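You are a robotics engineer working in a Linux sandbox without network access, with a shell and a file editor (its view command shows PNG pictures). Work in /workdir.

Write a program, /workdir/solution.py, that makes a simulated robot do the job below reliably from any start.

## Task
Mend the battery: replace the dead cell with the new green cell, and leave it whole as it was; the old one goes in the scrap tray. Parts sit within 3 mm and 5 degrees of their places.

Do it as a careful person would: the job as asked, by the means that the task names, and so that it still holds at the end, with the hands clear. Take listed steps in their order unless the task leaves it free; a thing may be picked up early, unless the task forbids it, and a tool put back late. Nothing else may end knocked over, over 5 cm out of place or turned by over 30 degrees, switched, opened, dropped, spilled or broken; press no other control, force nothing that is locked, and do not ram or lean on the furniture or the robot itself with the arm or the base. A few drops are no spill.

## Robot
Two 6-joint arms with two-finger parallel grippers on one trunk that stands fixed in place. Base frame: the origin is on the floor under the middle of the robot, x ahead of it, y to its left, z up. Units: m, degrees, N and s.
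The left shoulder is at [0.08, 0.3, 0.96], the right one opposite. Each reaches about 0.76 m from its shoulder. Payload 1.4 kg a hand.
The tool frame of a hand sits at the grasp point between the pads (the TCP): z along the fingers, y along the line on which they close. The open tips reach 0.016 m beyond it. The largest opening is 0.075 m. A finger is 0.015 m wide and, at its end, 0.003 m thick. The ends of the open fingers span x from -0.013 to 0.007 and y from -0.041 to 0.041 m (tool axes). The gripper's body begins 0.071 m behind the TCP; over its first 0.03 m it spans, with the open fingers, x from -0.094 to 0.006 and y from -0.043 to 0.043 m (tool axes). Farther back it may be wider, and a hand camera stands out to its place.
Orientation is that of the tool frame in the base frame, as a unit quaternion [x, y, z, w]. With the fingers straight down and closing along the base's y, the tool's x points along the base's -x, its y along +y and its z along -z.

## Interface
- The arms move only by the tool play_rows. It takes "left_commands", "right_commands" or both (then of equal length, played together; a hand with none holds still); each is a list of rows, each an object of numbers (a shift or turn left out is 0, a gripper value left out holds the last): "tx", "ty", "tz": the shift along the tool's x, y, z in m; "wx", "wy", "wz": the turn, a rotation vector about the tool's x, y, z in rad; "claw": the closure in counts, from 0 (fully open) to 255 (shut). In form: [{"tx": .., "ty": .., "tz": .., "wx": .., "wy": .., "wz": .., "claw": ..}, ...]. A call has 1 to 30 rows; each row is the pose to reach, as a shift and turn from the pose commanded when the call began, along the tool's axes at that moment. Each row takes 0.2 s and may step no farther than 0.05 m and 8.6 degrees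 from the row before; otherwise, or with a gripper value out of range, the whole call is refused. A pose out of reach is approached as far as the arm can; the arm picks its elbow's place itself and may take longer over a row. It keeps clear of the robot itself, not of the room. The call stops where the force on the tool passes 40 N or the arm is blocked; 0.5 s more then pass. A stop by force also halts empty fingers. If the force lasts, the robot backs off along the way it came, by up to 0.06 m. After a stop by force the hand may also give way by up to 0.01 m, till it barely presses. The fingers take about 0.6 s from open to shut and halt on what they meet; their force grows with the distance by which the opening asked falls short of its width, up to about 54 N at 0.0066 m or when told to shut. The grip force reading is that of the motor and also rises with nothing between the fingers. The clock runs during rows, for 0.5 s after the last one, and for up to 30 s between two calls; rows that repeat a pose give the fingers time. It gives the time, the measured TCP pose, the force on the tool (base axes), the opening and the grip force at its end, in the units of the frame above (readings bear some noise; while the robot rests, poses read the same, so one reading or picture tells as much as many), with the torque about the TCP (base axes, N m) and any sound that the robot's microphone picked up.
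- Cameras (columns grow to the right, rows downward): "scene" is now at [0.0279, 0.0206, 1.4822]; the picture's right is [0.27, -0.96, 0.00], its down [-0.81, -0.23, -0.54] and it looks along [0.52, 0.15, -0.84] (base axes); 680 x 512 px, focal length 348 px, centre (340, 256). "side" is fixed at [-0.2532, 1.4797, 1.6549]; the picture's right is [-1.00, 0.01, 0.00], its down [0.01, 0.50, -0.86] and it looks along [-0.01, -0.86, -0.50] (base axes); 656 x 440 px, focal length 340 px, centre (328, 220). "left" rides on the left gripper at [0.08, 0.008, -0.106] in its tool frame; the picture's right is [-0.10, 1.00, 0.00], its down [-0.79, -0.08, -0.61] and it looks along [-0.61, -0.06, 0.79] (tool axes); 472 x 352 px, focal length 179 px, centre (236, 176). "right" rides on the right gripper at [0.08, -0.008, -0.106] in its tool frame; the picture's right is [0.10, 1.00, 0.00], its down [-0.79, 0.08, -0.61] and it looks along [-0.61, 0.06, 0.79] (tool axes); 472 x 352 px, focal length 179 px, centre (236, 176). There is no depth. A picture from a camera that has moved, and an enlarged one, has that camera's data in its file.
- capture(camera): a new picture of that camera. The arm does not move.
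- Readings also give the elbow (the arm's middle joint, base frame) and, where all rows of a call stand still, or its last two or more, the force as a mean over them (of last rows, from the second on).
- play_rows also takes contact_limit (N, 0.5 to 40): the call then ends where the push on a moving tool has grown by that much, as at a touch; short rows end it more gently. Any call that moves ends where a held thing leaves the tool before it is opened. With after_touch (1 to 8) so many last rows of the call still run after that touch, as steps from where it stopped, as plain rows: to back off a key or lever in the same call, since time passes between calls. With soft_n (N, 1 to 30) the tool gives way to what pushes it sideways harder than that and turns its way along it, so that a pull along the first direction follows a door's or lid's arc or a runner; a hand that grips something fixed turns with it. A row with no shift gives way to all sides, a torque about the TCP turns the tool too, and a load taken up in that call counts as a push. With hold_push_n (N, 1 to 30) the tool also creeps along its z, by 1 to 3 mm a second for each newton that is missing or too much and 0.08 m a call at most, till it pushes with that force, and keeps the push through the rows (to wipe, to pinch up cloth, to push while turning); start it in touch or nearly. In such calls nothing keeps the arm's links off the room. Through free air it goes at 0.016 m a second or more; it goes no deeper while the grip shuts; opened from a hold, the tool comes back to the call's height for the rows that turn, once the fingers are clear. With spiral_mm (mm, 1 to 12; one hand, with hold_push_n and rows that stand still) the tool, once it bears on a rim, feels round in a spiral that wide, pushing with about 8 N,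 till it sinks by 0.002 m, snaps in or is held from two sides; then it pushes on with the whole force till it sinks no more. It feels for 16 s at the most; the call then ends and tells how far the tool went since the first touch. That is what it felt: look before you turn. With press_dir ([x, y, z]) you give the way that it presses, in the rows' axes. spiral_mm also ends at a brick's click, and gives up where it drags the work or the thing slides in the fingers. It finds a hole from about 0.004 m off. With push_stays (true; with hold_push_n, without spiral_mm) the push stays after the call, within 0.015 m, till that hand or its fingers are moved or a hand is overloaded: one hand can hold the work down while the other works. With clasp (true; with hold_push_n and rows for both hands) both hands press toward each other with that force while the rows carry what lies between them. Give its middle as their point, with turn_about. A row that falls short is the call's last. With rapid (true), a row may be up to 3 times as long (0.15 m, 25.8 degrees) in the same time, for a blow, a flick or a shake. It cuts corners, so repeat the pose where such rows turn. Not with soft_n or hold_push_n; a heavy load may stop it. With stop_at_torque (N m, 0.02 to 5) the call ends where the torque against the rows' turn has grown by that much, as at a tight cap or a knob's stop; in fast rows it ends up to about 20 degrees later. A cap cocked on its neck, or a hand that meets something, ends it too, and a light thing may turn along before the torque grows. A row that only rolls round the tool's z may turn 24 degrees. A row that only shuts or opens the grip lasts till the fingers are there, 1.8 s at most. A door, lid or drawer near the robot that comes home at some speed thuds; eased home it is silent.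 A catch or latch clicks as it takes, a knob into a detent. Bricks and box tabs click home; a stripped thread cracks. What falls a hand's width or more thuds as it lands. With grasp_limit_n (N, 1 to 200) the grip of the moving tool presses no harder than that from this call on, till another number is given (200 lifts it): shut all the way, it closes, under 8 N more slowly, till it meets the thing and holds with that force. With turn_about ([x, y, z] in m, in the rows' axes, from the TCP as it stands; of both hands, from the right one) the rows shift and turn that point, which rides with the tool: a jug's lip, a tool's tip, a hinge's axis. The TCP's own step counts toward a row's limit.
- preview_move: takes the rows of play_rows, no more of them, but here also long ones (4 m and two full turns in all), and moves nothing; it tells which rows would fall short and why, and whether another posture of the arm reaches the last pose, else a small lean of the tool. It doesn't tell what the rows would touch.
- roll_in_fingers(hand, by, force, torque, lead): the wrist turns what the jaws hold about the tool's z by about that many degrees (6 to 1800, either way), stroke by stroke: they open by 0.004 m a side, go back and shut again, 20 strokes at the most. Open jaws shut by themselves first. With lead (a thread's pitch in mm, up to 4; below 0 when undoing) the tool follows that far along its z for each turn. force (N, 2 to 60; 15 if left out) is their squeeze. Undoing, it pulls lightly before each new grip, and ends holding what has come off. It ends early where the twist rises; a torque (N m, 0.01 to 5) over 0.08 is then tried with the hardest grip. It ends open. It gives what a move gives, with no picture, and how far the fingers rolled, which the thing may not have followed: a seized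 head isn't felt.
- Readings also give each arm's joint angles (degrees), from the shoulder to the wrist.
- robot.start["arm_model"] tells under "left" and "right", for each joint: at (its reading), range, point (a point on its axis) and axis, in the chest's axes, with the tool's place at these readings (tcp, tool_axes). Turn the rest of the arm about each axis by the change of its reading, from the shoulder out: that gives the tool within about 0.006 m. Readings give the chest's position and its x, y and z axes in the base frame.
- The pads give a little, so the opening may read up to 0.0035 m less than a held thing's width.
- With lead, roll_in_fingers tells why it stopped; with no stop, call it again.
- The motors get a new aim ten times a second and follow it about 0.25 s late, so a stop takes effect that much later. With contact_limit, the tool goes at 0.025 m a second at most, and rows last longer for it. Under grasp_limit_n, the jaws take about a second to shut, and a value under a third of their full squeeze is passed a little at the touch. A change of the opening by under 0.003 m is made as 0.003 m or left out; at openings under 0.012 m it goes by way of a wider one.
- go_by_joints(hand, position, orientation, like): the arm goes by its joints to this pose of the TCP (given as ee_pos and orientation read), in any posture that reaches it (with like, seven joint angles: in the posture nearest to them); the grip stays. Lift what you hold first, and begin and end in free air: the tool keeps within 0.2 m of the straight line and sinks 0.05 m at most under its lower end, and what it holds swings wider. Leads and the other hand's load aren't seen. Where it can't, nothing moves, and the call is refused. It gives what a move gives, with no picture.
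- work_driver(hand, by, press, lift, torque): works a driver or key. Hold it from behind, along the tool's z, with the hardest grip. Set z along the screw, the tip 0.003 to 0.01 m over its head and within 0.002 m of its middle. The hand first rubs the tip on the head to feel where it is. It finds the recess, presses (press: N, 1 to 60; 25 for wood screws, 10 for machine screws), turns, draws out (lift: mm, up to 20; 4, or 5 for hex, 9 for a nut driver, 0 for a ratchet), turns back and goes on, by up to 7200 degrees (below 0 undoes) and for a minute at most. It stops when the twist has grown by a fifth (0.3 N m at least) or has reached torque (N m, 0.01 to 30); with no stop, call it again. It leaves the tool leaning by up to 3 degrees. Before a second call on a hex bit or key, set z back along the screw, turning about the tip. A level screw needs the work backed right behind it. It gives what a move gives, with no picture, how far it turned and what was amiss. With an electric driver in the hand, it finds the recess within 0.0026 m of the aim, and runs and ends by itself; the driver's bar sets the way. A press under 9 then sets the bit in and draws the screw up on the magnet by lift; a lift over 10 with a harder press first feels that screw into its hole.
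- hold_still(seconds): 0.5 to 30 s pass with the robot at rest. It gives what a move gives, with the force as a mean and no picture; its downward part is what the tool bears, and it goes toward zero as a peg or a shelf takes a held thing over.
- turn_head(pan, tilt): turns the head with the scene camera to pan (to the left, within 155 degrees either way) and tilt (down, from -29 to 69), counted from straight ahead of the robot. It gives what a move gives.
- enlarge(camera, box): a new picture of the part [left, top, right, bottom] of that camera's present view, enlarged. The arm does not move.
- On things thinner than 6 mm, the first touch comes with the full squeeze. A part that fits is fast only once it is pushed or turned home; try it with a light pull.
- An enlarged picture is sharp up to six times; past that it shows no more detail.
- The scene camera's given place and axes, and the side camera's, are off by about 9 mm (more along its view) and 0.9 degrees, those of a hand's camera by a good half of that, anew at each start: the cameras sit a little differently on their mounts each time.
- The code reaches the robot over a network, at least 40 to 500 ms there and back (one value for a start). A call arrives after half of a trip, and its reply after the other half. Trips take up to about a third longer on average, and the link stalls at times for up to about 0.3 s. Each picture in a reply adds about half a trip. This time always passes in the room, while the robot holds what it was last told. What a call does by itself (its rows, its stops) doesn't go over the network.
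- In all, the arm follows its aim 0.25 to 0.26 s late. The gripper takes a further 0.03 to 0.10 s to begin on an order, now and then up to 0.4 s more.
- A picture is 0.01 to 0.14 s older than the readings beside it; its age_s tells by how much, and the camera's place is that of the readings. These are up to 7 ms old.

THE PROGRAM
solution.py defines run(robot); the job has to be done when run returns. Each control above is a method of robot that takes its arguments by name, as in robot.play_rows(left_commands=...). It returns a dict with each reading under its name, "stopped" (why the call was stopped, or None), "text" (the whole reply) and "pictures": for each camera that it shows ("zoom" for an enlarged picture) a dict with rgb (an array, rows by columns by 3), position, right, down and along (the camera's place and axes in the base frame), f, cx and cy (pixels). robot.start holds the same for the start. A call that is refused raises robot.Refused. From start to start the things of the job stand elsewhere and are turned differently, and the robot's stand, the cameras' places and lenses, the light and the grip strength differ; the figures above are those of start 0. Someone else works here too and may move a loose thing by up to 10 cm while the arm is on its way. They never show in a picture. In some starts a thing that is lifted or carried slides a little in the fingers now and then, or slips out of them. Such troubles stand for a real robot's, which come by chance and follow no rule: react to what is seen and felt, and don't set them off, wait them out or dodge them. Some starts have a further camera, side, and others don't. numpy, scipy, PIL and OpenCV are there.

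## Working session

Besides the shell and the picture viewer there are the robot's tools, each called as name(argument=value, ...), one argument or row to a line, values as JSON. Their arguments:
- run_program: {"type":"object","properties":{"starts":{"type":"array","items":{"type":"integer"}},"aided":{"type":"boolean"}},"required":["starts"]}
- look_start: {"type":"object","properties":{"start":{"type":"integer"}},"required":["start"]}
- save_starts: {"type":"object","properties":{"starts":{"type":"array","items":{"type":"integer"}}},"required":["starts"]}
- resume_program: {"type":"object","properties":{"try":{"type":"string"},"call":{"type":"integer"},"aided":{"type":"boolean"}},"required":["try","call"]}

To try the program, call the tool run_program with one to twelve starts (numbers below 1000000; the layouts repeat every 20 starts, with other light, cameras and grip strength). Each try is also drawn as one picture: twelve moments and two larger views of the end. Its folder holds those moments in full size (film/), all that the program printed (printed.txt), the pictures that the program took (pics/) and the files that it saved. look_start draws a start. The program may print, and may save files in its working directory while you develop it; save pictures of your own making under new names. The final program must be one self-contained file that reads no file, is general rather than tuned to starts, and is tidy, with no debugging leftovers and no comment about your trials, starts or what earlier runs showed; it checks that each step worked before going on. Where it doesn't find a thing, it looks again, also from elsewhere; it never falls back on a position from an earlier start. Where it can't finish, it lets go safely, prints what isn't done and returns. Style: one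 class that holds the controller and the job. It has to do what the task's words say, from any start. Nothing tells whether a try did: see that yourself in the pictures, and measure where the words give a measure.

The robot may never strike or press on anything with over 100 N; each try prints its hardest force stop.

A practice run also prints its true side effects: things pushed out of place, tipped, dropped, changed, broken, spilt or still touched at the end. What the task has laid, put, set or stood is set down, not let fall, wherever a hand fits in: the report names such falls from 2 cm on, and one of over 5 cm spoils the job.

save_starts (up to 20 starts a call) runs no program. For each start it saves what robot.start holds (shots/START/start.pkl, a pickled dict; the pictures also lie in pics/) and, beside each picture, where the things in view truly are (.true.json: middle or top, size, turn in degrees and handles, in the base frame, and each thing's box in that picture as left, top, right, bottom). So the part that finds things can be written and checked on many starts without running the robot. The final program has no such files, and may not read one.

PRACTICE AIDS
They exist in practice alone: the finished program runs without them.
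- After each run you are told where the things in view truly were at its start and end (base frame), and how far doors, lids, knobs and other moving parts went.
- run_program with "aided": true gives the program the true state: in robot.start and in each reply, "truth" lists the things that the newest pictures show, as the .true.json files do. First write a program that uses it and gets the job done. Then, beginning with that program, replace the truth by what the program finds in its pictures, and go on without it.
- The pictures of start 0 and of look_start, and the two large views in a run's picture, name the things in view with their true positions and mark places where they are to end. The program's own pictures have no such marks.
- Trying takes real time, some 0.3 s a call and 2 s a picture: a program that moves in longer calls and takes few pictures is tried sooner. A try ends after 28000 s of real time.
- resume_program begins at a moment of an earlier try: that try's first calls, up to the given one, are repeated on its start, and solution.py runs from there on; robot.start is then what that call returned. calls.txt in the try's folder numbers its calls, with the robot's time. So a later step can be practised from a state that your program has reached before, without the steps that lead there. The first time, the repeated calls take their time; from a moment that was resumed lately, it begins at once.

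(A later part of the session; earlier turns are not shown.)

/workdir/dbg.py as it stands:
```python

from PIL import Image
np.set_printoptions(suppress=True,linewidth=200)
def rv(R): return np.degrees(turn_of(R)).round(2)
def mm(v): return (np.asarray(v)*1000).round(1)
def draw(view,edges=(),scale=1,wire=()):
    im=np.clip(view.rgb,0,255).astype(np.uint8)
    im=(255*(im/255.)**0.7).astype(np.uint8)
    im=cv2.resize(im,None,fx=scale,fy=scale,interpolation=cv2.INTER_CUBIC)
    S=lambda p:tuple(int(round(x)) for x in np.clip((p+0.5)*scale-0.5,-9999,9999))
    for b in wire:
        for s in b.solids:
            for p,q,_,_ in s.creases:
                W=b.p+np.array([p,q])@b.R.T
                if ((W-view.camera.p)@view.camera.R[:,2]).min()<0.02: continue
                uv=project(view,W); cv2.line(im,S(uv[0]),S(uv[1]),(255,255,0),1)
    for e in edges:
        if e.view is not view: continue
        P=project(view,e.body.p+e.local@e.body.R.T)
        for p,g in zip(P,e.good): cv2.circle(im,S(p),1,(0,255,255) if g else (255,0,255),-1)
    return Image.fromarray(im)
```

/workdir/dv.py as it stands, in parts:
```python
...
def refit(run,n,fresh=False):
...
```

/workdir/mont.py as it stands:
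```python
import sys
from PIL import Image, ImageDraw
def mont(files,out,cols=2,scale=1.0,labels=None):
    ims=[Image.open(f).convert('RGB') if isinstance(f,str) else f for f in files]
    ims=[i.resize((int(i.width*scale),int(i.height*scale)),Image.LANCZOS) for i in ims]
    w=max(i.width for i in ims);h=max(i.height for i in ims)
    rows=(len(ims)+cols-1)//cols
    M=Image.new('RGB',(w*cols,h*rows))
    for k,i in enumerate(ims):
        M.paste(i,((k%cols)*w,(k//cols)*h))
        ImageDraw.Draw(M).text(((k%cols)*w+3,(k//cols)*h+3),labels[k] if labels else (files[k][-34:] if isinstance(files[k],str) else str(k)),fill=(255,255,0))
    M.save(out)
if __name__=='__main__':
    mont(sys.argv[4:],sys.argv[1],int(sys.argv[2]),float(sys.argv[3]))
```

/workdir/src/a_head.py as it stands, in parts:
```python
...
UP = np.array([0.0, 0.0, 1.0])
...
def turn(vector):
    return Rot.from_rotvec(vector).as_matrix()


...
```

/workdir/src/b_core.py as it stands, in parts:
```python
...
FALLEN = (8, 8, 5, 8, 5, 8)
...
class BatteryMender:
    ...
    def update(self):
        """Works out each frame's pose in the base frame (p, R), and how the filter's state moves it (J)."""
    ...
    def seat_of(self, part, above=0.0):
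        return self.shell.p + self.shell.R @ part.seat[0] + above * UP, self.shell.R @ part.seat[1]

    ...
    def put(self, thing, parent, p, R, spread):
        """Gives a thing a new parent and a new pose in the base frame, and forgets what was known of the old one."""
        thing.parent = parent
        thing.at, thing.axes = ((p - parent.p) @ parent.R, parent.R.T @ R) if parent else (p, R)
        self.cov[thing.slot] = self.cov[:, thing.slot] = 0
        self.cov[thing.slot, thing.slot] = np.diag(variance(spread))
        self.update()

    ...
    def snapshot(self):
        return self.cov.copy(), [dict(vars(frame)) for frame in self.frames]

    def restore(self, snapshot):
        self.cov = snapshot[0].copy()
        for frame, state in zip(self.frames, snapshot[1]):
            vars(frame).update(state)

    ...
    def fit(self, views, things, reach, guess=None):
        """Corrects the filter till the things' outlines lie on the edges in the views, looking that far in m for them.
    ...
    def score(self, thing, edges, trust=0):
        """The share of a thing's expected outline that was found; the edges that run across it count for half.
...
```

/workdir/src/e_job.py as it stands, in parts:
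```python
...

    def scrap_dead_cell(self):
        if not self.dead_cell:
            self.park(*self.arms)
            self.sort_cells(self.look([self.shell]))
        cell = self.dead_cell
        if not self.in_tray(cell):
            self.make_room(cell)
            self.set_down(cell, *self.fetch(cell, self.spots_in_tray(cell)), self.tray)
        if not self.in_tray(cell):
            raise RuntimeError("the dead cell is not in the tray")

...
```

run_program(
  starts=[60,65,68,69,70,72],
  aided=true,
)

```text
start 60: the program ran to its end; ended at 332 s after 382 calls; force stops 0; side effects: none; picture: runs/030_start60/film.png
truly, at the start (base frame, m): battery shell middle [0.487, 0.237, 0.755], turned -25.0 degrees; green cell middle [0.381, 0.15, 0.749], turned 66.0 degrees; black battery cover middle [0.473, 0.244, 0.766], turned -25.0 degrees; scrap tray top [0.64, 0.035, 0.744], turned 90.0 degrees; cradle middle [0.334, 0.228, 0.747], turned -45.0 degrees; red controller card middle [0.294, 0.431, 0.786], turned -45.0 degrees; blue bumper middle [0.212, 0.334, 0.747], turned -45.0 degrees; red bumper middle [0.18, 0.366, 0.747], turned -45.0 degrees; white dust filter middle [0.253, 0.472, 0.79], turned -45.0 degrees; yellow bumper middle [0.147, 0.399, 0.747], turned -45.0 degrees; fan rack middle [0.253, 0.472, 0.75], turned -45.0 degrees; case fan middle [0.215, 0.511, 0.781], turned -45.0 degrees; green bumper middle [0.115, 0.431, 0.747], turned -45.0 degrees; scrap tray middle [0.64, 0.035, 0.752], turned 90.0 degrees
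truly, at the end (base frame, m): battery shell middle [0.469, 0.168, 0.755], turned -75.0 degrees; green cell middle [0.367, 0.155, 0.749], turned 67.0 degrees; white clamp strip middle [0.46, 0.181, 0.773], turned -75.0 degrees; black battery cover middle [0.425, 0.161, 0.765], turned -76.0 degrees; scrap tray top [0.64, 0.035, 0.744], turned 90.0 degrees; white dust filter middle [0.253, 0.472, 0.79], turned -45.0 degrees; red controller card middle [0.294, 0.431, 0.786], turned -45.0 degrees; case fan middle [0.215, 0.511, 0.781], turned -45.0 degrees; fan rack middle [0.253, 0.472, 0.75], turned -45.0 degrees; yellow bumper middle [0.147, 0.399, 0.747], turned -45.0 degrees; red bumper middle [0.18, 0.366, 0.747], turned -45.0 degrees; green bumper middle [0.115, 0.431, 0.747], turned -45.0 degrees; blue bumper middle [0.212, 0.334, 0.747], turned -45.0 degrees; drive store base middle [0.066, 0.631, 0.814], turned -45.0 degrees; cradle middle [0.334, 0.228, 0.747], turned -45.0 degrees; top bar middle [0.144, 0.709, 0.753], turned -45.0 degrees
FAULTS [('cover', '1', 'lift'), ('clamp strip', '1', 'lift'), ('battery', '2', 'lift')]
Trouble: the cover slipped out of the fingers
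Trouble: the cover cannot be found
Trouble: the cover cannot be found
Trouble: the cover cannot be found
Trouble: the cover cannot be found
Trouble: the cover cannot be found
Trouble: the cover cannot be found
Not done: taking the cover off; taking the clamp strip off; putting the dead cell in the scrap tray; putting the new cell in; fitting the clamp strip; fitting the cover; putting the battery back in its place; the last check

start 65: the program ran to its end; ended at 298 s after 196 calls; force stops 0; side effects: none; picture: runs/030_start65/film.png
truly, at the start (base frame, m): battery shell middle [0.492, 0.226, 0.755], turned -51.0 degrees; green cell middle [0.34, 0.167, 0.753], turned -140.0 degrees; black battery cover middle [0.483, 0.237, 0.766], turned -51.0 degrees; scrap tray top [0.647, 0.059, 0.744], turned -165.0 degrees; red controller card middle [0.365, 0.361, 0.786], turned -45.0 degrees; white dust filter middle [0.324, 0.402, 0.79], turned -45.0 degrees; case fan middle [0.286, 0.44, 0.781], turned -45.0 degrees; red bumper middle [0.25, 0.296, 0.747], turned -45.0 degrees; blue bumper middle [0.283, 0.263, 0.747], turned -45.0 degrees; yellow bumper middle [0.218, 0.328, 0.747], turned -45.0 degrees; fan rack middle [0.324, 0.402, 0.75], turned -45.0 degrees; green bumper middle [0.185, 0.361, 0.747], turned -45.0 degrees; cradle middle [0.385, 0.187, 0.747], turned -57.0 degrees; drive store base middle [0.136, 0.561, 0.814], turned -45.0 degrees; leaflet middle [0.677, 0.331, 0.873], turned -46.0 degrees; top bar middle [0.214, 0.639, 0.753], turned -45.0 degrees
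truly, at the end (base frame, m): battery shell middle [0.472, 0.254, 0.755], turned -80.0 degrees; green cell middle [0.452, 0.336, 0.757], turned -80.0 degrees; green cell middle [0.465, 0.268, 0.757], turned -80.0 degrees; green cell middle [0.477, 0.199, 0.757], turned -80.0 degrees; white clamp strip middle [0.554, 0.204, 0.746], turned -75.0 degrees; black battery cover middle [0.492, 0.021, 0.758], turned -45.0 degrees; dead cell middle [0.648, 0.058, 0.753], turned -14.0 degrees; scrap tray top [0.647, 0.059, 0.744], turned -165.0 degrees; case fan middle [0.286, 0.44, 0.781], turned -45.0 degrees; white dust filter middle [0.324, 0.402, 0.79], turned -45.0 degrees; green bumper middle [0.185, 0.361, 0.747], turned -45.0 degrees; black knurled nut middle [0.124, 0.405, 0.748], turned -45.0 degrees; red controller card middle [0.365, 0.361, 0.786], turned -45.0 degrees; yellow bumper middle [0.218, 0.328, 0.747], turned -45.0 degrees; fan rack middle [0.324, 0.402, 0.75], turned -45.0 degrees; drive store base middle [0.136, 0.561, 0.814], turned -45.0 degrees
FAULTS [('battery', '1', 'mid'), ('force', 'off')]
Trouble: no hand can take the clamp strip where it has to go
Trouble: no hand can take the clamp strip where it has to go
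Trouble: no hand can take the clamp strip where it has to go
Trouble: no hand can take the clamp strip where it has to go
Trouble: no hand can take the clamp strip where it has to go
Trouble: no hand can take the clamp strip where it has to go
Trouble: no hand can take the clamp strip where it has to go
Not done: fitting the clamp strip; fitting the cover; putting the battery back in its place; the last check

start 68: the program ran to its end; ended at 258 s after 166 calls; force stops 0; side effects: none; picture: runs/030_start68/film.png
truly, at the start (base frame, m): battery shell middle [0.579, 0.296, 0.755], turned -39.0 degrees; green cell middle [0.437, 0.161, 0.749], turned -140.0 degrees; black battery cover middle [0.568, 0.306, 0.766], turned -39.0 degrees; scrap tray top [0.633, 0.06, 0.744], turned -95.0 degrees; cradle middle [0.37, 0.264, 0.747], turned -45.0 degrees; blue bumper middle [0.247, 0.369, 0.747], turned -45.0 degrees; red controller card middle [0.33, 0.467, 0.786], turned -45.0 degrees; red bumper middle [0.215, 0.402, 0.747], turned -45.0 degrees; white dust filter middle [0.289, 0.508, 0.79], turned -45.0 degrees; yellow bumper middle [0.182, 0.434, 0.747], turned -45.0 degrees; fan rack middle [0.289, 0.508, 0.75], turned -45.0 degrees; case fan middle [0.25, 0.546, 0.781], turned -45.0 degrees; green bumper middle [0.15, 0.467, 0.747], turned -45.0 degrees; black knurled nut middle [0.088, 0.511, 0.748], turned -45.0 degrees; scrap tray middle [0.633, 0.06, 0.752], turned -95.0 degrees
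truly, at the end (base frame, m): battery shell middle [0.521, 0.212, 0.755], turned -87.0 degrees; green cell middle [0.512, 0.296, 0.757], turned -87.0 degrees; green cell middle [0.437, 0.161, 0.749], turned -140.0 degrees; green cell middle [0.519, 0.157, 0.757], turned -87.0 degrees; white clamp strip middle [0.456, 0.338, 0.746], turned -90.0 degrees; black battery cover middle [0.566, 0.418, 0.758], turned -44.0 degrees; dead cell middle [0.585, 0.126, 0.749], turned -88.0 degrees; scrap tray top [0.634, 0.06, 0.744], turned -96.0 degrees; white dust filter middle [0.289, 0.508, 0.79], turned -45.0 degrees; red controller card middle [0.33, 0.467, 0.786], turned -45.0 degrees; case fan middle [0.25, 0.546, 0.781], turned -45.0 degrees; yellow bumper middle [0.182, 0.434, 0.747], turned -45.0 degrees; red bumper middle [0.215, 0.402, 0.747], turned -45.0 degrees; green bumper middle [0.15, 0.467, 0.747], turned -45.0 degrees; blue bumper middle [0.247, 0.369, 0.747], turned -45.0 degrees; fan rack middle [0.289, 0.508, 0.75], turned -45.0 degrees
FAULTS [('cover', '1', 'lift'), ('dead cell', '1', 'mid'), ('force', 'side')]
Trouble: the cover slipped out of the fingers
Trouble: the dead cell slipped out of the fingers
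Trouble: there is no room to move the dead cell
Trouble: there is no room to move the dead cell
Trouble: there is no room to move the dead cell
Trouble: there is no room to move the dead cell
Trouble: there is no room to move the dead cell
Trouble: there is no room to move the dead cell
Not done: putting the dead cell in the scrap tray; putting the new cell in; fitting the clamp strip; fitting the cover; putting the battery back in its place; the last check

start 69: the program ran to its end; ended at 336 s after 261 calls; force stops 7, the hardest at 53 N; side effects: none; picture: runs/030_start69/film.png
truly, at the start (base frame, m): battery shell middle [0.457, 0.257, 0.755], turned -58.0 degrees; green cell middle [0.489, 0.016, 0.749], turned -131.0 degrees; black battery cover middle [0.449, 0.269, 0.766], turned -58.0 degrees; scrap tray top [0.627, 0.095, 0.744], turned 169.0 degrees; red controller card middle [0.294, 0.431, 0.786], turned -45.0 degrees; cradle middle [0.334, 0.228, 0.747], turned -45.0 degrees; blue bumper middle [0.212, 0.334, 0.747], turned -45.0 degrees; white dust filter middle [0.253, 0.472, 0.79], turned -45.0 degrees; red bumper middle [0.18, 0.366, 0.747], turned -45.0 degrees; fan rack middle [0.253, 0.472, 0.75], turned -45.0 degrees; yellow bumper middle [0.147, 0.399, 0.747], turned -45.0 degrees; case fan middle [0.215, 0.511, 0.781], turned -45.0 degrees; green bumper middle [0.115, 0.431, 0.747], turned -45.0 degrees; scrap tray middle [0.627, 0.095, 0.752], turned 169.0 degrees; leaflet middle [0.727, 0.314, 0.873], turned -57.0 degrees
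truly, at the end (base frame, m): battery shell middle [0.428, 0.303, 0.755], turned -77.0 degrees; green cell middle [0.403, 0.384, 0.757], turned -77.0 degrees; green cell middle [0.42, 0.316, 0.757], turned -77.0 degrees; green cell middle [0.436, 0.248, 0.757], turned -77.0 degrees; white clamp strip middle [0.336, 0.147, 0.746], turned -45.0 degrees; black battery cover middle [0.509, 0.307, 0.758], turned -75.0 degrees; dead cell middle [0.632, 0.093, 0.753], turned -11.0 degrees; scrap tray top [0.627, 0.095, 0.744], turned 169.0 degrees; red controller card middle [0.294, 0.431, 0.786], turned -45.0 degrees; white dust filter middle [0.253, 0.472, 0.79], turned -45.0 degrees; case fan middle [0.215, 0.511, 0.781], turned -45.0 degrees; fan rack middle [0.253, 0.472, 0.75], turned -45.0 degrees; yellow bumper middle [0.147, 0.399, 0.747], turned -45.0 degrees; red bumper middle [0.18, 0.366, 0.747], turned -45.0 degrees; green bumper middle [0.115, 0.431, 0.747], turned -45.0 degrees; blue bumper middle [0.212, 0.334, 0.747], turned -45.0 degrees
FAULTS [('battery', '1', 'lift'), ('force', 'steep')]
Trouble: the left arm was stopped: stopped in row 3 (left hand): the force on the tool passed its limit at 40 N (the readings are from after the stop); the commanded pose is now the measured one
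Trouble: the left arm was stopped: stopped in row 3 (left hand): the force on the tool passed its limit at 40 N (the readings are from after the stop); the commanded pose is now the measured one
Trouble: the left arm was stopped: stopped in row 3 (left hand): the force on the tool passed its limit at 40 N (the readings are from after the stop); the commanded pose is now the measured one
Trouble: the left arm was stopped: stopped in row 1 (left hand): the force on the tool passed its limit at 42 N (the readings are from after the stop); the commanded pose is now the measured one
Trouble: the left arm was stopped: stopped in row 3 (left hand): the force on the tool passed its limit at 46 N (the readings are from after the stop); the commanded pose is now the measured one
Trouble: the left arm was stopped: stopped in row 1 (left hand): the force on the tool passed its limit at 53 N (the readings are from after the stop); the commanded pose is now the measured one
Trouble: the left arm was stopped: stopped in row 3 (left hand): the force on the tool passed its limit at 40 N (the readings are from after the stop); the commanded pose is now the measured one
Not done: fitting the clamp strip; fitting the cover; putting the battery back in its place; the last check

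start 70: the program ran to its end; ended at 308 s after 220 calls; force stops 0; side effects: none; picture: runs/030_start70/film.png
truly, at the start (base frame, m): battery shell middle [0.507, 0.261, 0.755], turned -35.0 degrees; green cell middle [0.438, 0.086, 0.749], turned 63.0 degrees; black battery cover middle [0.494, 0.27, 0.766], turned -35.0 degrees; scrap tray top [0.622, 0.024, 0.744], turned -2.0 degrees; cradle middle [0.334, 0.228, 0.747], turned -45.0 degrees; red controller card middle [0.294, 0.431, 0.786], turned -45.0 degrees; blue bumper middle [0.212, 0.334, 0.747], turned -45.0 degrees; red bumper middle [0.18, 0.366, 0.747], turned -45.0 degrees; white dust filter middle [0.253, 0.472, 0.79], turned -45.0 degrees; yellow bumper middle [0.147, 0.399, 0.747], turned -45.0 degrees; fan rack middle [0.253, 0.472, 0.75], turned -45.0 degrees; case fan middle [0.215, 0.511, 0.781], turned -45.0 degrees; green bumper middle [0.115, 0.431, 0.747], turned -45.0 degrees; black knurled nut middle [0.053, 0.476, 0.748], turned -45.0 degrees; scrap tray middle [0.622, 0.024, 0.752], turned -2.0 degrees
truly, at the end (base frame, m): battery shell middle [0.424, 0.305, 0.755], turned -83.0 degrees; green cell middle [0.408, 0.388, 0.757], turned -83.0 degrees; green cell middle [0.416, 0.319, 0.757], turned -83.0 degrees; green cell middle [0.426, 0.249, 0.757], turned -83.0 degrees; white clamp strip middle [0.455, 0.541, 0.746], turned 15.0 degrees; black battery cover middle [0.494, 0.353, 0.758], turned -75.0 degrees; dead cell middle [0.629, 0.021, 0.753], turned -17.0 degrees; scrap tray top [0.622, 0.024, 0.744], turned -2.0 degrees; white dust filter middle [0.253, 0.472, 0.79], turned -45.0 degrees; red controller card middle [0.294, 0.431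, 0.786], turned -45.0 degrees; case fan middle [0.215, 0.511, 0.781], turned -45.0 degrees; fan rack middle [0.253, 0.472, 0.75], turned -45.0 degrees; yellow bumper middle [0.147, 0.399, 0.747], turned -45.0 degrees; red bumper middle [0.18, 0.366, 0.747], turned -45.0 degrees; green bumper middle [0.115, 0.431, 0.747], turned -45.0 degrees; blue bumper middle [0.212, 0.334, 0.747], turned -45.0 degrees
FAULTS [('battery', '2', 'mid'), ('cover', '1', 'lift'), ('force', 'back')]
Trouble: the cover slipped out of the fingers
Trouble: the cover is not where it should be
Trouble: there is no room to move the clamp strip
Trouble: there is no room to move the clamp strip
Trouble: there is no room to move the clamp strip
Trouble: there is no room to move the clamp strip
Trouble: there is no room to move the clamp strip
Trouble: there is no room to move the clamp strip
Trouble: there is no room to move the clamp strip
Not done: fitting the clamp strip; fitting the cover; putting the battery back in its place; the last check

start 72: the program ran to its end; ended at 403 s after 325 calls; force stops 0; side effects: none; picture: runs/030_start72/film.png
truly, at the start (base frame, m): battery shell middle [0.463, 0.17, 0.755], turned -29.0 degrees; green cell middle [0.442, 0.027, 0.749], turned -130.0 degrees; black battery cover middle [0.45, 0.177, 0.766], turned -29.0 degrees; scrap tray top [0.593, -0.107, 0.744], turned -45.0 degrees; cradle middle [0.299, 0.193, 0.747], turned -45.0 degrees; red controller card middle [0.259, 0.396, 0.786], turned -45.0 degrees; blue bumper middle [0.177, 0.298, 0.747], turned -45.0 degrees; white dust filter middle [0.218, 0.437, 0.79], turned -45.0 degrees; red bumper middle [0.144, 0.331, 0.747], turned -45.0 degrees; fan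 rack middle [0.218, 0.437, 0.75], turned -45.0 degrees; yellow bumper middle [0.112, 0.363, 0.747], turned -45.0 degrees; case fan middle [0.18, 0.475, 0.781], turned -45.0 degrees; leaflet middle [0.615, 0.333, 0.873], turned -40.0 degrees; green bumper middle [0.079, 0.396, 0.747], turned -45.0 degrees; scrap tray middle [0.593, -0.107, 0.752], turned -45.0 degrees; black knurled nut middle [0.018, 0.441, 0.748], turned -45.0 degrees
truly, at the end (base frame, m): battery shell middle [0.466, 0.175, 0.755], turned -29.0 degrees; green cell middle [0.451, 0.178, 0.757], turned -29.0 degrees; black battery cover middle [0.453, 0.182, 0.766], turned -29.0 degrees; dead cell middle [0.596, -0.108, 0.753], turned -44.0 degrees; scrap tray top [0.593, -0.108, 0.744], turned -45.0 degrees; red controller card middle [0.259, 0.396, 0.786], turned -45.0 degrees; white dust filter middle [0.218, 0.437, 0.79], turned -45.0 degrees; case fan middle [0.18, 0.475, 0.781], turned -45.0 degrees; fan rack middle [0.218, 0.437, 0.75], turned -45.0 degrees; red bumper middle [0.144, 0.331, 0.747], turned -45.0 degrees; yellow bumper middle [0.112, 0.363, 0.747], turned -45.0 degrees; blue bumper middle [0.177, 0.298, 0.747], turned -45.0 degrees; green bumper middle [0.079, 0.396, 0.747], turned -45.0 degrees; black knurled nut middle [0.018, 0.441, 0.748], turned -45.0 degrees; drive store base middle [0.03, 0.596, 0.814], turned -45.0 degrees; cradle middle [0.299, 0.193, 0.747], turned -45.0 degrees
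FAULTS [('dead cell', '1', 'mid'), ('battery', '2', 'mid'), ('force', 'side')]
Trouble: the cover is not where it should be
Trouble: the dead cell slipped out of the fingers
Trouble: the battery slipped out of the fingers
The battery is mended, and the dead cell is in the scrap tray.
```

```bash
cd /workdir && d=runs/030_start69; n=$(grep -n "!! stopped" $d/log.txt | head -1 | cut -d: -f1); sed -n "$((n-22)),$((n+12))p" $d/log.txt | cut -c1-200; grep -E "INJECT|plan" $d/log.txt | cut -c1-200; echo; d=runs/030_start68; grep -A22 "INJECT dead" $d/log.txt | cut -c1-330; d=runs/030_start60; grep -A22 "INJECT" $d/log.txt | cut -c1-200
```

```text
[219 265.8]        play left 3 [] p [414.5 315.4 765.8] F [-1.4, 2.0, 7.8] w 0.0171
[222 265.8]   fit73 r4 new cell:0.66(44/68,20/33) battery:0.91(399/437,119/128)
[222 265.8]   fit74 r12 new cell:0.65(43/68,22/36) battery:0.90(397/437,116/128)
[222 265.8]      in hand new cell [ 0.5  0.  -3.3] [ 0.01 -0.1   0.18]
[222 265.8]      off seat new cell [[0.2, -0.5, -0.1], [0.2, -0.6, -1.0]]
[223 269.0]        play left 2 [] p [414.6 316.3 767.6] F [0.0, -0.7, -0.4] w 0.0321
[224 270.8]        play left 6 [] p [414.2 315.9 816.1] F [0.5, 0.1, 0.1] w 0.0321
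[227 270.8]   fit75 r4 new cell:0.73(120/169,56/101) battery:0.78(590/727,206/305)
[227 270.8]   fit76 r12 new cell:0.71(117/168,53/100) battery:0.78(585/725,202/304)
[227 270.8]      off seat new cell [[0.3, 0.1, -0.1], [0.3, 0.0, 0.3]]
[227 270.8] == step done True
[227 270.8]    state [('battery', [422.1, 316.3, 739.9], -76.7), ('cover', [507.2, 305.4, 739.9], -74.6), ('clamp strip', [333.6, 145.7, 740.1], -45.1), ('dead cell', [630.0, 91.0, 753.6], -11.6), ('s
[227 270.8] put_in clamp strip
[227 270.8] plan clamp strip left lean 35  rough -> [417.7 315.3 766.4] -77 tilt 0 True 0.1s
[227 270.8] clasp clamp strip
[228 273.1]        play left 2 [] p [413.6 315.3 816.6] F [0.1, -0.5, -2.1] w 0.0321
[229 277.8]        play left 20 [] p [326.  147.8 816.6] F [0.3, -0.6, 0.1] w 0.0321
[232 277.8]   fit77 r4 clamp strip:0.95(99/99,7/7)
[232 277.8]   fit78 r12 clamp strip:0.91(98/99,6/7)
[233 279.5]        play left 2 [] p [329.2 146.7 780.2] F [1.0, 0.4, 1.6] w 0.0321
[236 279.5]   fit79 r4 clamp strip:0.95(105/105,6/6)
[236 279.5]   fit80 r12 clamp strip:0.95(105/105,6/6)
[237 279.5]    !! stopped in row 3 (left hand): the force on the tool passed its limit at 40 N (the readings are from after the stop); the commanded pose is now the measured one None
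[237 281.6]        play left 3 [] p [329.6 151.3 762.3] F [-3.6, -0.3, 6.5] w 0.0318
[237 281.6] FAIL in clasp the left arm was stopped: stopped in row 3 (left hand): the force on the tool passed its limit at 40 N (the readings are from after the stop); the commanded pose is now the m
[237 281.6] FAIL in put_in the left arm was stopped: stopped in row 3 (left hand): the force on the tool passed its limit at 40 N (the readings are from after the stop); the commanded pose is now the 
[237 281.6] RECOVER
[238 283.1]        play left 4 [] p [329.6 152.1 801.3] F [0.6, 0.2, -1.4] w 0.0321
[238 283.1]    state [('battery', [422.0, 316.3, 739.9], -76.7), ('cover', [507.1, 305.4, 739.9], -74.6), ('clamp strip', [333.6, 145.6, 740.1], -45.0), ('dead cell', [629.9, 91.0, 753.6], -11.6), ('s
[238 283.1]    truth [('battery shell', [0.428, 0.303, 0.755], None), ('green cell', [0.436, 0.248, 0.757], None), ('black battery cover', [0.509, 0.307, 0.758], None), ('dead cell', [0.632, 0.093, 0.
[238 283.1] put_in clamp strip
[238 283.1] plan clamp strip left lean 35  rough -> [417.6 315.2 766.4] -77 tilt 0 True 0.1s
[238 283.1] clasp clamp strip
[239 284.3]        play left 2 [] p [329.6 152.3 802. ] F [1.1, 0.0, -0.4] w 0.0321
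[240 285.2]        play left 1 [] p [326.2 149.  816.8] F [-0.5, 0.3, -1.5] w 0.0321
[30 24.8] plan battery left lean 20  rough -> [418. 298. 740.] -78 tilt 0 True 0.1s
[45 50.7] INJECT battery [439.4 264.7 760.1]
[50 53.6] plan battery left lean 20   -> [418. 298. 740.] -78 tilt 0 True 0.0s
[97 111.3] plan cover left lean 30  rough -> [510. 306. 740.] -75 tilt 0 True 1.2s
[144 170.7] plan clamp strip left lean 17  rough -> [334. 146. 740.] -45 tilt 0 True 2.0s
[159 193.7] plan dead cell left lean 35   -> [626.2  93.6 753.2] -11 tilt 0 True 0.7s
[176 211.6] plan dead cell left lean 35   -> [626.2  93.6 753.2] -11 tilt 0 True 0.7s
[189 230.6] plan new cell left lean 10   -> [414.9 314.5 757.1] -76 tilt 0 True 0.9s
[204 249.7] plan new cell left lean 9   -> [414.9 314.5 757.1] -76 tilt 0 True 0.1s
[227 270.8] plan clamp strip left lean 35  rough -> [417.7 315.3 766.4] -77 tilt 0 True 0.1s
[238 283.1] plan clamp strip left lean 35  rough -> [417.6 315.2 766.4] -77 tilt 0 True 0.1s
[250 291.4] plan clamp strip left lean 35  rough -> [417.5 315.2 766.4] -77 tilt 0 True 0.1s
[261 298.9] plan clamp strip left lean 35  rough -> [417.5 315.2 766.4] -77 tilt 0 True 0.1s
[273 307.3] plan clamp strip left lean 35  rough -> [417.4 315.2 766.4] -77 tilt 0 True 0.1s
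[285 315.6] plan clamp strip left lean 35  rough -> [417.3 315.2 766.4] -77 tilt 0 True 0.1s
[297 323.8] plan clamp strip left lean 35  rough -> [417.3 315.2 766.4] -77 tilt 0 True 0.1s

[187 242.6] INJECT dead cell [585.5 134.5 802.4]
[189 245.4]        play left 2 [] p [585.6 140.7 812.4] F [0.1, 0.3, 0.6] w 0.0
[189 245.4] FAIL in travel the dead cell slipped out of the fingers
[189 245.4] FAIL in set_down the dead cell slipped out of the fingers
[189 245.4] RECOVER
[190 246.9]        play left 2 [] p [583.2 141.7 809.7] F [2.0, -1.1, -0.6] w 0.0319
[191 248.9]        play left 6 [] p [583.3 142.5 864.6] F [-0.5, 0.3, -0.8] w 0.0319
[191 248.9] find dead cell
[194 248.9]   fit69 r12 battery:0.62(442/660,131/289)
[194 248.9]   fit70 r12 battery:0.62(442/662,131/296)
[194 248.9]   fit71 r12 battery:0.62(446/651,122/268)
[194 248.9]   fit72 r12 battery:0.82(580/684,209/293)
[194 248.9]   fit73 r12 battery:0.81(566/673,191/272)
[194 248.9]    state [('battery', [527.4, 225.0, 739.9], -87.5), ('cover', [573.7, 416.6, 740.0], -44.6), ('clamp strip', [463.1, 337.5, 740.1], -90.4), ('new cell', [443.9, 158.6, 748.9], -140.3), ('scrap tray', [639.2, 57.8, 740.0], -94.7)]
[194 248.9]    truth [('battery shell', [0.521, 0.212, 0.755], None), ('green cell', [0.519, 0.157, 0.757], None), ('black battery cover', [0.566, 0.418, 0.758], None), ('white clamp strip', [0.456, 0.338, 0.746], None), ('dead cell', [0.585, 0.126, 0.749], None)]
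[194 248.9] RECOVER
[194 248.9]    state [('battery', [527.4, 225.0, 739.9], -87.5), ('cover', [573.7, 416.6, 740.0], -44.6), ('clamp strip', [463.1, 337.5, 740.1], -90.4), ('new cell', [443.9, 158.6, 748.9], -140.3), ('scrap tray', [639.2, 57.8, 740.0], -94.7)]
[194 248.9]    truth [('battery shell', [0.521, 0.212, 0.755], None), ('green cell', [0.519, 0.157, 0.757], None), ('black battery cover', [0.566, 0.418, 0.758], None), ('white clamp strip', [0.456, 0.338, 0.746], None), ('dead cell', [0.585, 0.126, 0.749], None)]
[194 248.9] RECOVER
[194 248.9]    state [('battery', [527.4, 225.0, 739.9], -87.5), ('cover', [573.7, 416.6, 740.0], -44.6), ('clamp strip', [463.1, 337.5, 740.1], -90.4), ('new cell', [443.9, 158.6, 748.9], -140.3), ('scrap tray', [639.2, 57.8, 740.0], -94.7)]
[194 248.9]    truth [('battery shell', [0.521, 0.212, 0.755], None), ('green cell', [0.519, 0.157, 0.757], None), ('black battery cover', [0.566, 0.418, 0.758], None), ('white clamp strip', [0.456, 0.338, 0.746], None), ('dead cell', [0.585, 0.126, 0.749], None)]
[194 248.9] RECOVER
[194 248.9]    state [('battery', [527.4, 225.0, 739.9], -87.5), ('cover', [573.7, 416.6, 740.0], -44.6), ('clamp strip', [463.1, 337.5, 740.1], -90.4), ('new cell', [443.9, 158.6, 748.9], -140.3), ('scrap tray', [639.2, 57.8, 740.0], -94.7)]
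[94 112.5] INJECT cover [475.3 179.  787.1]
[96 115.3]        play left 2 [] p [490.4 121.7 816. ] F [1.3, 0.2, -0.2] w 0.0
[96 115.3] FAIL in pull_off the cover slipped out of the fingers
[96 115.3] RECOVER
[97 116.9]        play left 2 [] p [489.9 122.5 815.7] F [1.6, -0.3, -0.5] w 0.0746
[98 118.8]        play left 6 [] p [490.1 123.  868.8] F [-0.9, -0.2, -0.2] w 0.0746
[98 118.8] find cover
[101 118.8]   fit34 r12 battery:0.64(238/409,41/56)
[101 118.8]   fit35 r12 battery:0.14(36/311,28/69)
[101 118.8]   fit36 r12 battery:0.50(175/384,41/73)
[101 118.8]   fit37 r12 battery:0.60(200/359,41/61)
[101 118.8]   fit38 r12 battery:0.53(172/377,40/62)
[103 118.8]   fit39 r12 cover:0.40(89/240,21/53)
[104 118.8]   fit40 r12 cover:0.19(30/206,13/52)
[105 118.8]   fit41 r12 cover:0.15(19/195,8/43)
[106 118.8]   fit42 r12 cover:0.22(14/107,5/19)
[110 118.8]   fit43 r12 cover:0.12(12/168,2/37)
[111 126.3]        play left 10 [] p [415.2 341.4 920.8] F [-0.9, -0.8, -0.4] w 0.0746
[112 130.2]        play left 16 [] p [220.8 438.8 968.3] F [0.3, 0.3, -0.3] w 0.0746
[114 130.2]   fit44 r12 cover:0.08(11/218,1/50)
[115 130.2]   fit45 r12 cover:0.13(31/208,0/46)
[116 130.2]   fit46 r12 cover:0.11(12/216,7/34)
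[117 130.2]   fit47 r12 cover:0.09(13/218,2/50)
```

```bash
cd /workdir && d=runs/030_start72; grep -E "INJECT|plan|in hand|MISSING|FAIL|state|!!" $d/log.txt | cut -c1-250 | sed -n 1,200p | awk 'NR<=90' | grep -v "state.*xxx" | cut -c1-220
```

```text
[32 25.6]    state [('battery', [443.4, 181.6, 740.0], -29.0), ('new cell', [438.3, 31.4, 747.5], -129.2), ('scrap tray', [589.9, -102.8, 740.0], -44.5)]
[32 25.6]    state [('battery', [443.4, 181.6, 740.0], -29.0), ('new cell', [438.3, 31.4, 747.5], -129.2), ('scrap tray', [589.9, -102.8, 740.0], -44.5)]
[32 25.6] plan battery left lean 20  rough -> [382. 286. 740.] -69 tilt 0 True 0.1s
[47 50.0]      in hand battery [-0.6  0.7 -1.2] [ 1.92 -0.27  0.74]
[47 50.0] plan battery left lean 20   -> [382. 286. 740.] -69 tilt 0 True 0.0s
[51 54.6]      in hand battery [-0.9  0.7 -1.4] [ 2.11 -0.58  0.86]
[83 91.5]    !! None pop
[90 101.4]      in hand cover [-0.7  0.2 -0.8] [ 0.28  0.04 -0.05]
[90 101.4] plan cover left lean 30  rough -> [558. 130. 740.] -60 tilt 0 True 1.1s
[96 108.8]      in hand cover [-0.2  0.2 -0.8] [ 0.21 -0.   -0.05]
[103 115.5]    state [('battery', [381.0, 291.4, 740.0], -68.5), ('cover', [559.3, 130.9, 740.0], -59.5), ('new cell', [436.6, 30.9, 748.8], -129.6), ('scrap tray', [590.1, -103.0, 740.0], -44.6)]
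[125 146.5]    !! None pop
[132 156.4]      in hand clamp strip [-0.9  0.4  0. ] [ 0.3  -0.13  0.02]
[132 156.4]    MISSING ['cover']
[132 156.4]      in hand clamp strip [-0.9  0.4  0. ] [ 0.3  -0.13  0.02]
[132 156.4] FAIL in pull_off the cover is not where it should be
[135 159.7]    state [('battery', [381.1, 300.2, 740.0], -67.1), ('cover', [643.6, 79.7, 740.0], -59.2), ('clamp strip', [375.6, 286.3, 808.6], -68.5), ('new cell', [436.9, 30.8, 748.9], -129.7), ('scrap tray', [590.3, -
[135 159.7] plan clamp strip left lean 18  rough -> [510. 162. 740.] -75 tilt 0 True 1.4s
[139 164.4]      in hand clamp strip [-1.1  0.3 -0.5] [ 0.15 -0.15  0.12]
[146 171.6]    state [('battery', [381.2, 300.2, 740.0], -67.2), ('cover', [643.7, 79.6, 740.0], -59.3), ('clamp strip', [511.4, 162.4, 740.0], -74.9), ('new cell', [436.7, 30.9, 748.9], -129.6), ('scrap tray', [590.4, -
[148 176.7] plan dead cell left lean 35   -> [ 590.4 -103.2  759.7] -45 tilt 12 True 0.9s
[164 192.6]      in hand dead cell [-0.5  0.2 -0.1] [ 0.   -0.71  0.09]
[164 192.6] plan dead cell left lean 34   -> [ 590.4 -103.2  759.7] -45 tilt 12 True 0.8s
[166 199.0] INJECT dead cell [487.2  93.4 801.9]
[168 201.6] FAIL in travel the dead cell slipped out of the fingers
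[168 201.6] FAIL in set_down the dead cell slipped out of the fingers
[172 204.7]    state [('battery', [380.9, 300.0, 740.0], -67.2), ('cover', [643.6, 79.6, 740.0], -59.2), ('clamp strip', [511.5, 162.4, 740.0], -74.8), ('dead cell', [488.4, 95.0, 749.1], -57.2), ('new cell', [436.5, 30.
[172 204.7] plan dead cell left lean 35   -> [ 590.1 -103.3  759.7] -44 tilt 12 True 2.1s
[188 221.8]      in hand dead cell [-1.2  0.  -0.6] [ 0.01 -2.07  0.03]
[188 221.8] plan dead cell left lean 33   -> [ 590.1 -103.3  759.7] -44 tilt 12 True 0.8s
[193 227.6]      in hand dead cell [-1.4  0.1 -0.6] [ 0.01 -1.91  0.12]
[200 235.2]    state [('battery', [381.3, 299.2, 740.0], -67.1), ('cover', [644.6, 79.9, 740.0], -58.7), ('clamp strip', [512.1, 161.4, 740.0], -74.6), ('dead cell', [590.7, -103.9, 754.7], -43.7), ('new cell', [436.6, 3
[200 235.2] plan new cell left lean 20   -> [377.1 297.5 757.2] -67 tilt 0 True 0.8s
[216 253.7]      in hand new cell [-0.7  0.1 -2.2] [-0.   -0.26  0.27]
[216 253.7] plan new cell left lean 20   -> [377.1 297.5 757.2] -67 tilt 0 True 0.1s
[221 259.6]      in hand new cell [-1.5  0.1 -1.4] [-0.02 -1.17 -0.03]
[225 262.1]      in hand new cell [-1.6  0.2 -1.5] [-0.02 -1.52 -0.28]
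[229 264.0]      in hand new cell [-1.8  0.3 -1.6] [-0.03 -2.42 -0.46]
[237 271.0]      in hand new cell [-1.5  0.3 -2. ] [-0.03 -2.07 -0.51]
[242 275.3]    state [('battery', [382.7, 300.3, 740.0], -67.4), ('cover', [644.5, 80.0, 739.9], -58.7), ('clamp strip', [509.4, 161.5, 740.0], -75.0), ('dead cell', [589.5, -103.9, 754.7], -43.9), ('scrap tray', [588.5,
[242 275.3] plan clamp strip left lean 20  rough -> [378.6 298.6 766.5] -67 tilt 0 True 0.1s
[259 288.9]      in hand clamp strip [ 0.  -0.1 -0.6] [-0.9  -0.26 -0.32]
[259 288.9] plan clamp strip left lean 20   -> [378.6 298.6 766.5] -67 tilt 0 True 0.1s
[264 293.5]      in hand clamp strip [-0.1  0.3 -0.7] [ 0.23 -0.18 -0.36]
[268 296.1]      in hand clamp strip [-0.6  0.8 -0.6] [ 1.62  0.04 -0.38]
[272 298.1]      in hand clamp strip [-1.4  1.  -0.6] [ 2.26  0.04 -0.4 ]
[276 300.1]      in hand clamp strip [-1.6  1.1 -0.4] [ 2.38 -0.03 -0.4 ]
[280 302.1]      in hand clamp strip [-1.8  1.2 -0.6] [ 2.78  0.   -0.4 ]
[283 305.7]    !! None snap
[288 311.3]    state [('battery', [382.7, 300.3, 740.0], -67.3), ('cover', [643.9, 79.1, 739.9], -59.3), ('dead cell', [589.5, -104.0, 754.8], -43.4), ('scrap tray', [590.5, -103.7, 740.0], -44.8)]
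[288 311.3] plan cover left lean 35  rough -> [382.7 300.3 748. ] -67 tilt 0 True 0.1s
[306 327.8]      in hand cover [ 0.6 -0.1 -0.9] [-3.42  2.17  0.34]
[306 327.8] plan cover left lean 37   -> [382.7 300.3 748. ] -67 tilt 0 True 0.0s
[313 336.2]      in hand cover [ 0.7 -0.1 -0.9] [-3.78  2.57  0.49]
[317 338.8]      in hand cover [ 0.6 -0.1 -0.9] [-3.8   2.62  0.55]
[321 340.7]      in hand cover [ 0.6 -0.1 -0.7] [-3.78  2.72  0.56]
[325 342.7]      in hand cover [-0.4 -0.1 -0.6] [-3.72  2.83  0.53]
[328 346.1]    !! None snap
[333 350.5]    state [('battery', [382.6, 301.0, 740.0], -67.2), ('dead cell', [590.4, -104.0, 754.0], -43.4), ('scrap tray', [590.8, -103.5, 740.0], -44.5)]
[333 350.5] plan battery left lean 20   -> [446. 186. 740.] -29 tilt 0 True 0.2s
[349 363.8]      in hand battery [0.3 0.1 0.3] [-0.15 -0.27  0.07]
[349 363.8] plan battery left lean 20   -> [446. 186. 740.] -29 tilt 0 True 0.0s
[351 367.9] INJECT battery [410.3 245.5 767.6]
[353 370.6] FAIL in travel the battery slipped out of the fingers
[353 370.6] FAIL in set_down the battery slipped out of the fingers
[358 373.9]    state [('battery', [416.8, 252.8, 740.0], -49.3), ('dead cell', [590.2, -103.9, 754.0], -43.4), ('scrap tray', [590.6, -103.5, 740.0], -44.5)]
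[358 373.9] plan battery left lean 20   -> [446. 186. 740.] -29 tilt 0 True 0.1s
[374 387.1]      in hand battery [-0.8  0.1 -1.5] [-0.13  0.18  0.27]
[374 387.1] plan battery left lean 20   -> [446. 186. 740.] -29 tilt 0 True 0.0s
[378 390.8]      in hand battery [-0.7  0.1 -1.7] [-0.22  0.08  0.3 ]
[385 397.6]    state [('battery', [446.5, 186.1, 740.0], -28.9), ('dead cell', [590.2, -104.0, 754.0], -43.6), ('scrap tray', [589.2, -104.9, 740.0], -44.7)]
[388 402.3]    state [('battery', [446.5, 186.0, 740.0], -28.9), ('dead cell', [590.1, -104.1, 753.9], -43.4), ('scrap tray', [589.4, -104.6, 740.0], -44.7)]
```

```bash
cd /workdir && cat > t42.py <<'E'
from dv import *
for run,n,name in(('runs/029_start60',34,'cover'),('runs/030_start60',34,'cover'),('runs/030_start68',69,'dead_cell')):
  m,views,things,reach,guess=refit(run,n)
  m.update(); part=getattr(m,name); before=m.snapshot()
  p,R=m.seat_of(part); print(run)
  for aside,up in ((0,0),(.014,.008),(-.014,.008),(.036,0),(-.036,0)):
   for reach in(0.012,0.02):
    tip=turn(-0.35*np.sign(aside)*(not part.rest)*m.shell.R[:,0])
    m.put(part,m.shell,p+aside*m.shell.R[:,1]+up*UP,tip@R,FALLEN); part.known=True
    e=m.fit(views,[m.shell],reach)
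    print(aside,reach,round(m.score(part,e),2),round(m.score(m.shell,e),2),mm(part.at),rv(m.shell.R.T@part.R))
    m.restore(before)
E
python3 t42.py; python3 mont.py v/m.png 2 1.0 runs/030_start60/fit034_0.jpg runs/030_start60/fit034_1.jpg
```

```text
runs/029_start60
0 0.012 0.59 0.64 [  8.5 -23.9  15.8] [-21.53   3.98   3.32]
0 0.02 0.9 0.9 [  8.6 -13.4  19.4] [16.76  4.8   1.03]
0.014 0.012 0.03 0.12 [ 8.1 11.4 17.7] [-20.15   2.68   1.62]
0.014 0.02 0.18 0.23 [ 8.3 -1.5 20.9] [-21.53   5.67  -6.13]
-0.014 0.012 0.91 0.91 [  8.8 -14.8  19.2] [16.68  4.87  1.75]
-0.014 0.02 0.9 0.91 [  8.8 -14.8  19.2] [16.69  4.9   1.78]
0.036 0.012 0.06 0.11 [ 2.5 38.6  7.1] [-20.85   2.77   4.1 ]
0.036 0.02 0.06 0.12 [-0.2 40.1  6.4] [-20.33  -1.2    6.9 ]
-0.036 0.012 0.2 0.3 [  8.2 -26.1  18.9] [18.68  6.3  -1.6 ]
-0.036 0.02 0.13 0.26 [  9.8 -32.1   8.3] [21.53  4.6   8.39]
runs/030_start60
0 0.012 0.42 0.63 [  4.2 -15.7  -8.6] [-30.31   0.82   0.84]
0 0.02 0.39 0.63 [  4.3 -15.5  -8.8] [-30.25   0.78   0.79]
0.014 0.012 0.03 0.16 [ 5.8 19.8 16.1] [-22.82   0.42  -3.95]
0.014 0.02 0.1 0.17 [-3.8 12.9 17.2] [-14.15   6.32 -11.61]
-0.014 0.012 0.3 0.41 [  4.  -17.6  12.6] [19.64  8.6   3.8 ]
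-0.014 0.02 0.47 0.63 [  3.  -15.9  -8.2] [-30.25   1.39   1.38]
0.036 0.012 0.06 0.29 [ 0.6 42.8  6.6] [-19.62  -0.17   2.12]
0.036 0.02 0.09 0.29 [-7.  42.3  9.5] [-24.97  -3.04   2.05]
-0.036 0.012 0.45 0.69 [ 11.2 -37.3   6. ] [14.77 -0.43 -0.31]
-0.036 0.02 0.46 0.69 [ 11.3 -37.3   5.9] [14.35 -0.41 -0.29]
runs/030_start68
0 0.012 0.05 0.62 [ 0.5 -3.8 17.3] [ 0.   -0.32  0.98]
0 0.02 0.05 0.61 [ 0.6 -3.8 17.3] [ 0.   -0.33  1.02]
0.014 0.012 0.0 0.6 [-0.   9.5 25.2] [-0.  0.  0.]
0.014 0.02 0.03 0.6 [-1.4 -3.9 21.2] [ 0.93 -0.32 -4.49]
-0.014 0.012 0.0 0.61 [  0.1 -19.8  25.4] [-0.48  0.16  0.04]
-0.014 0.02 0.03 0.62 [ -2.7 -12.2  28.9] [-0.71 -0.7   2.59]
0.036 0.012 0.0 0.64 [ 0.  31.5 17.2] [0. 0. 0.]
0.036 0.02 0.0 0.63 [ 0.  31.5 17.2] [0. 0. 0.]
-0.036 0.012 0.0 0.6 [  0.  -40.5  17.2] [0. 0. 0.]
-0.036 0.02 0.06 0.62 [  4.6 -24.2  21.3] [ 0.01 -1.17  4.36]
```

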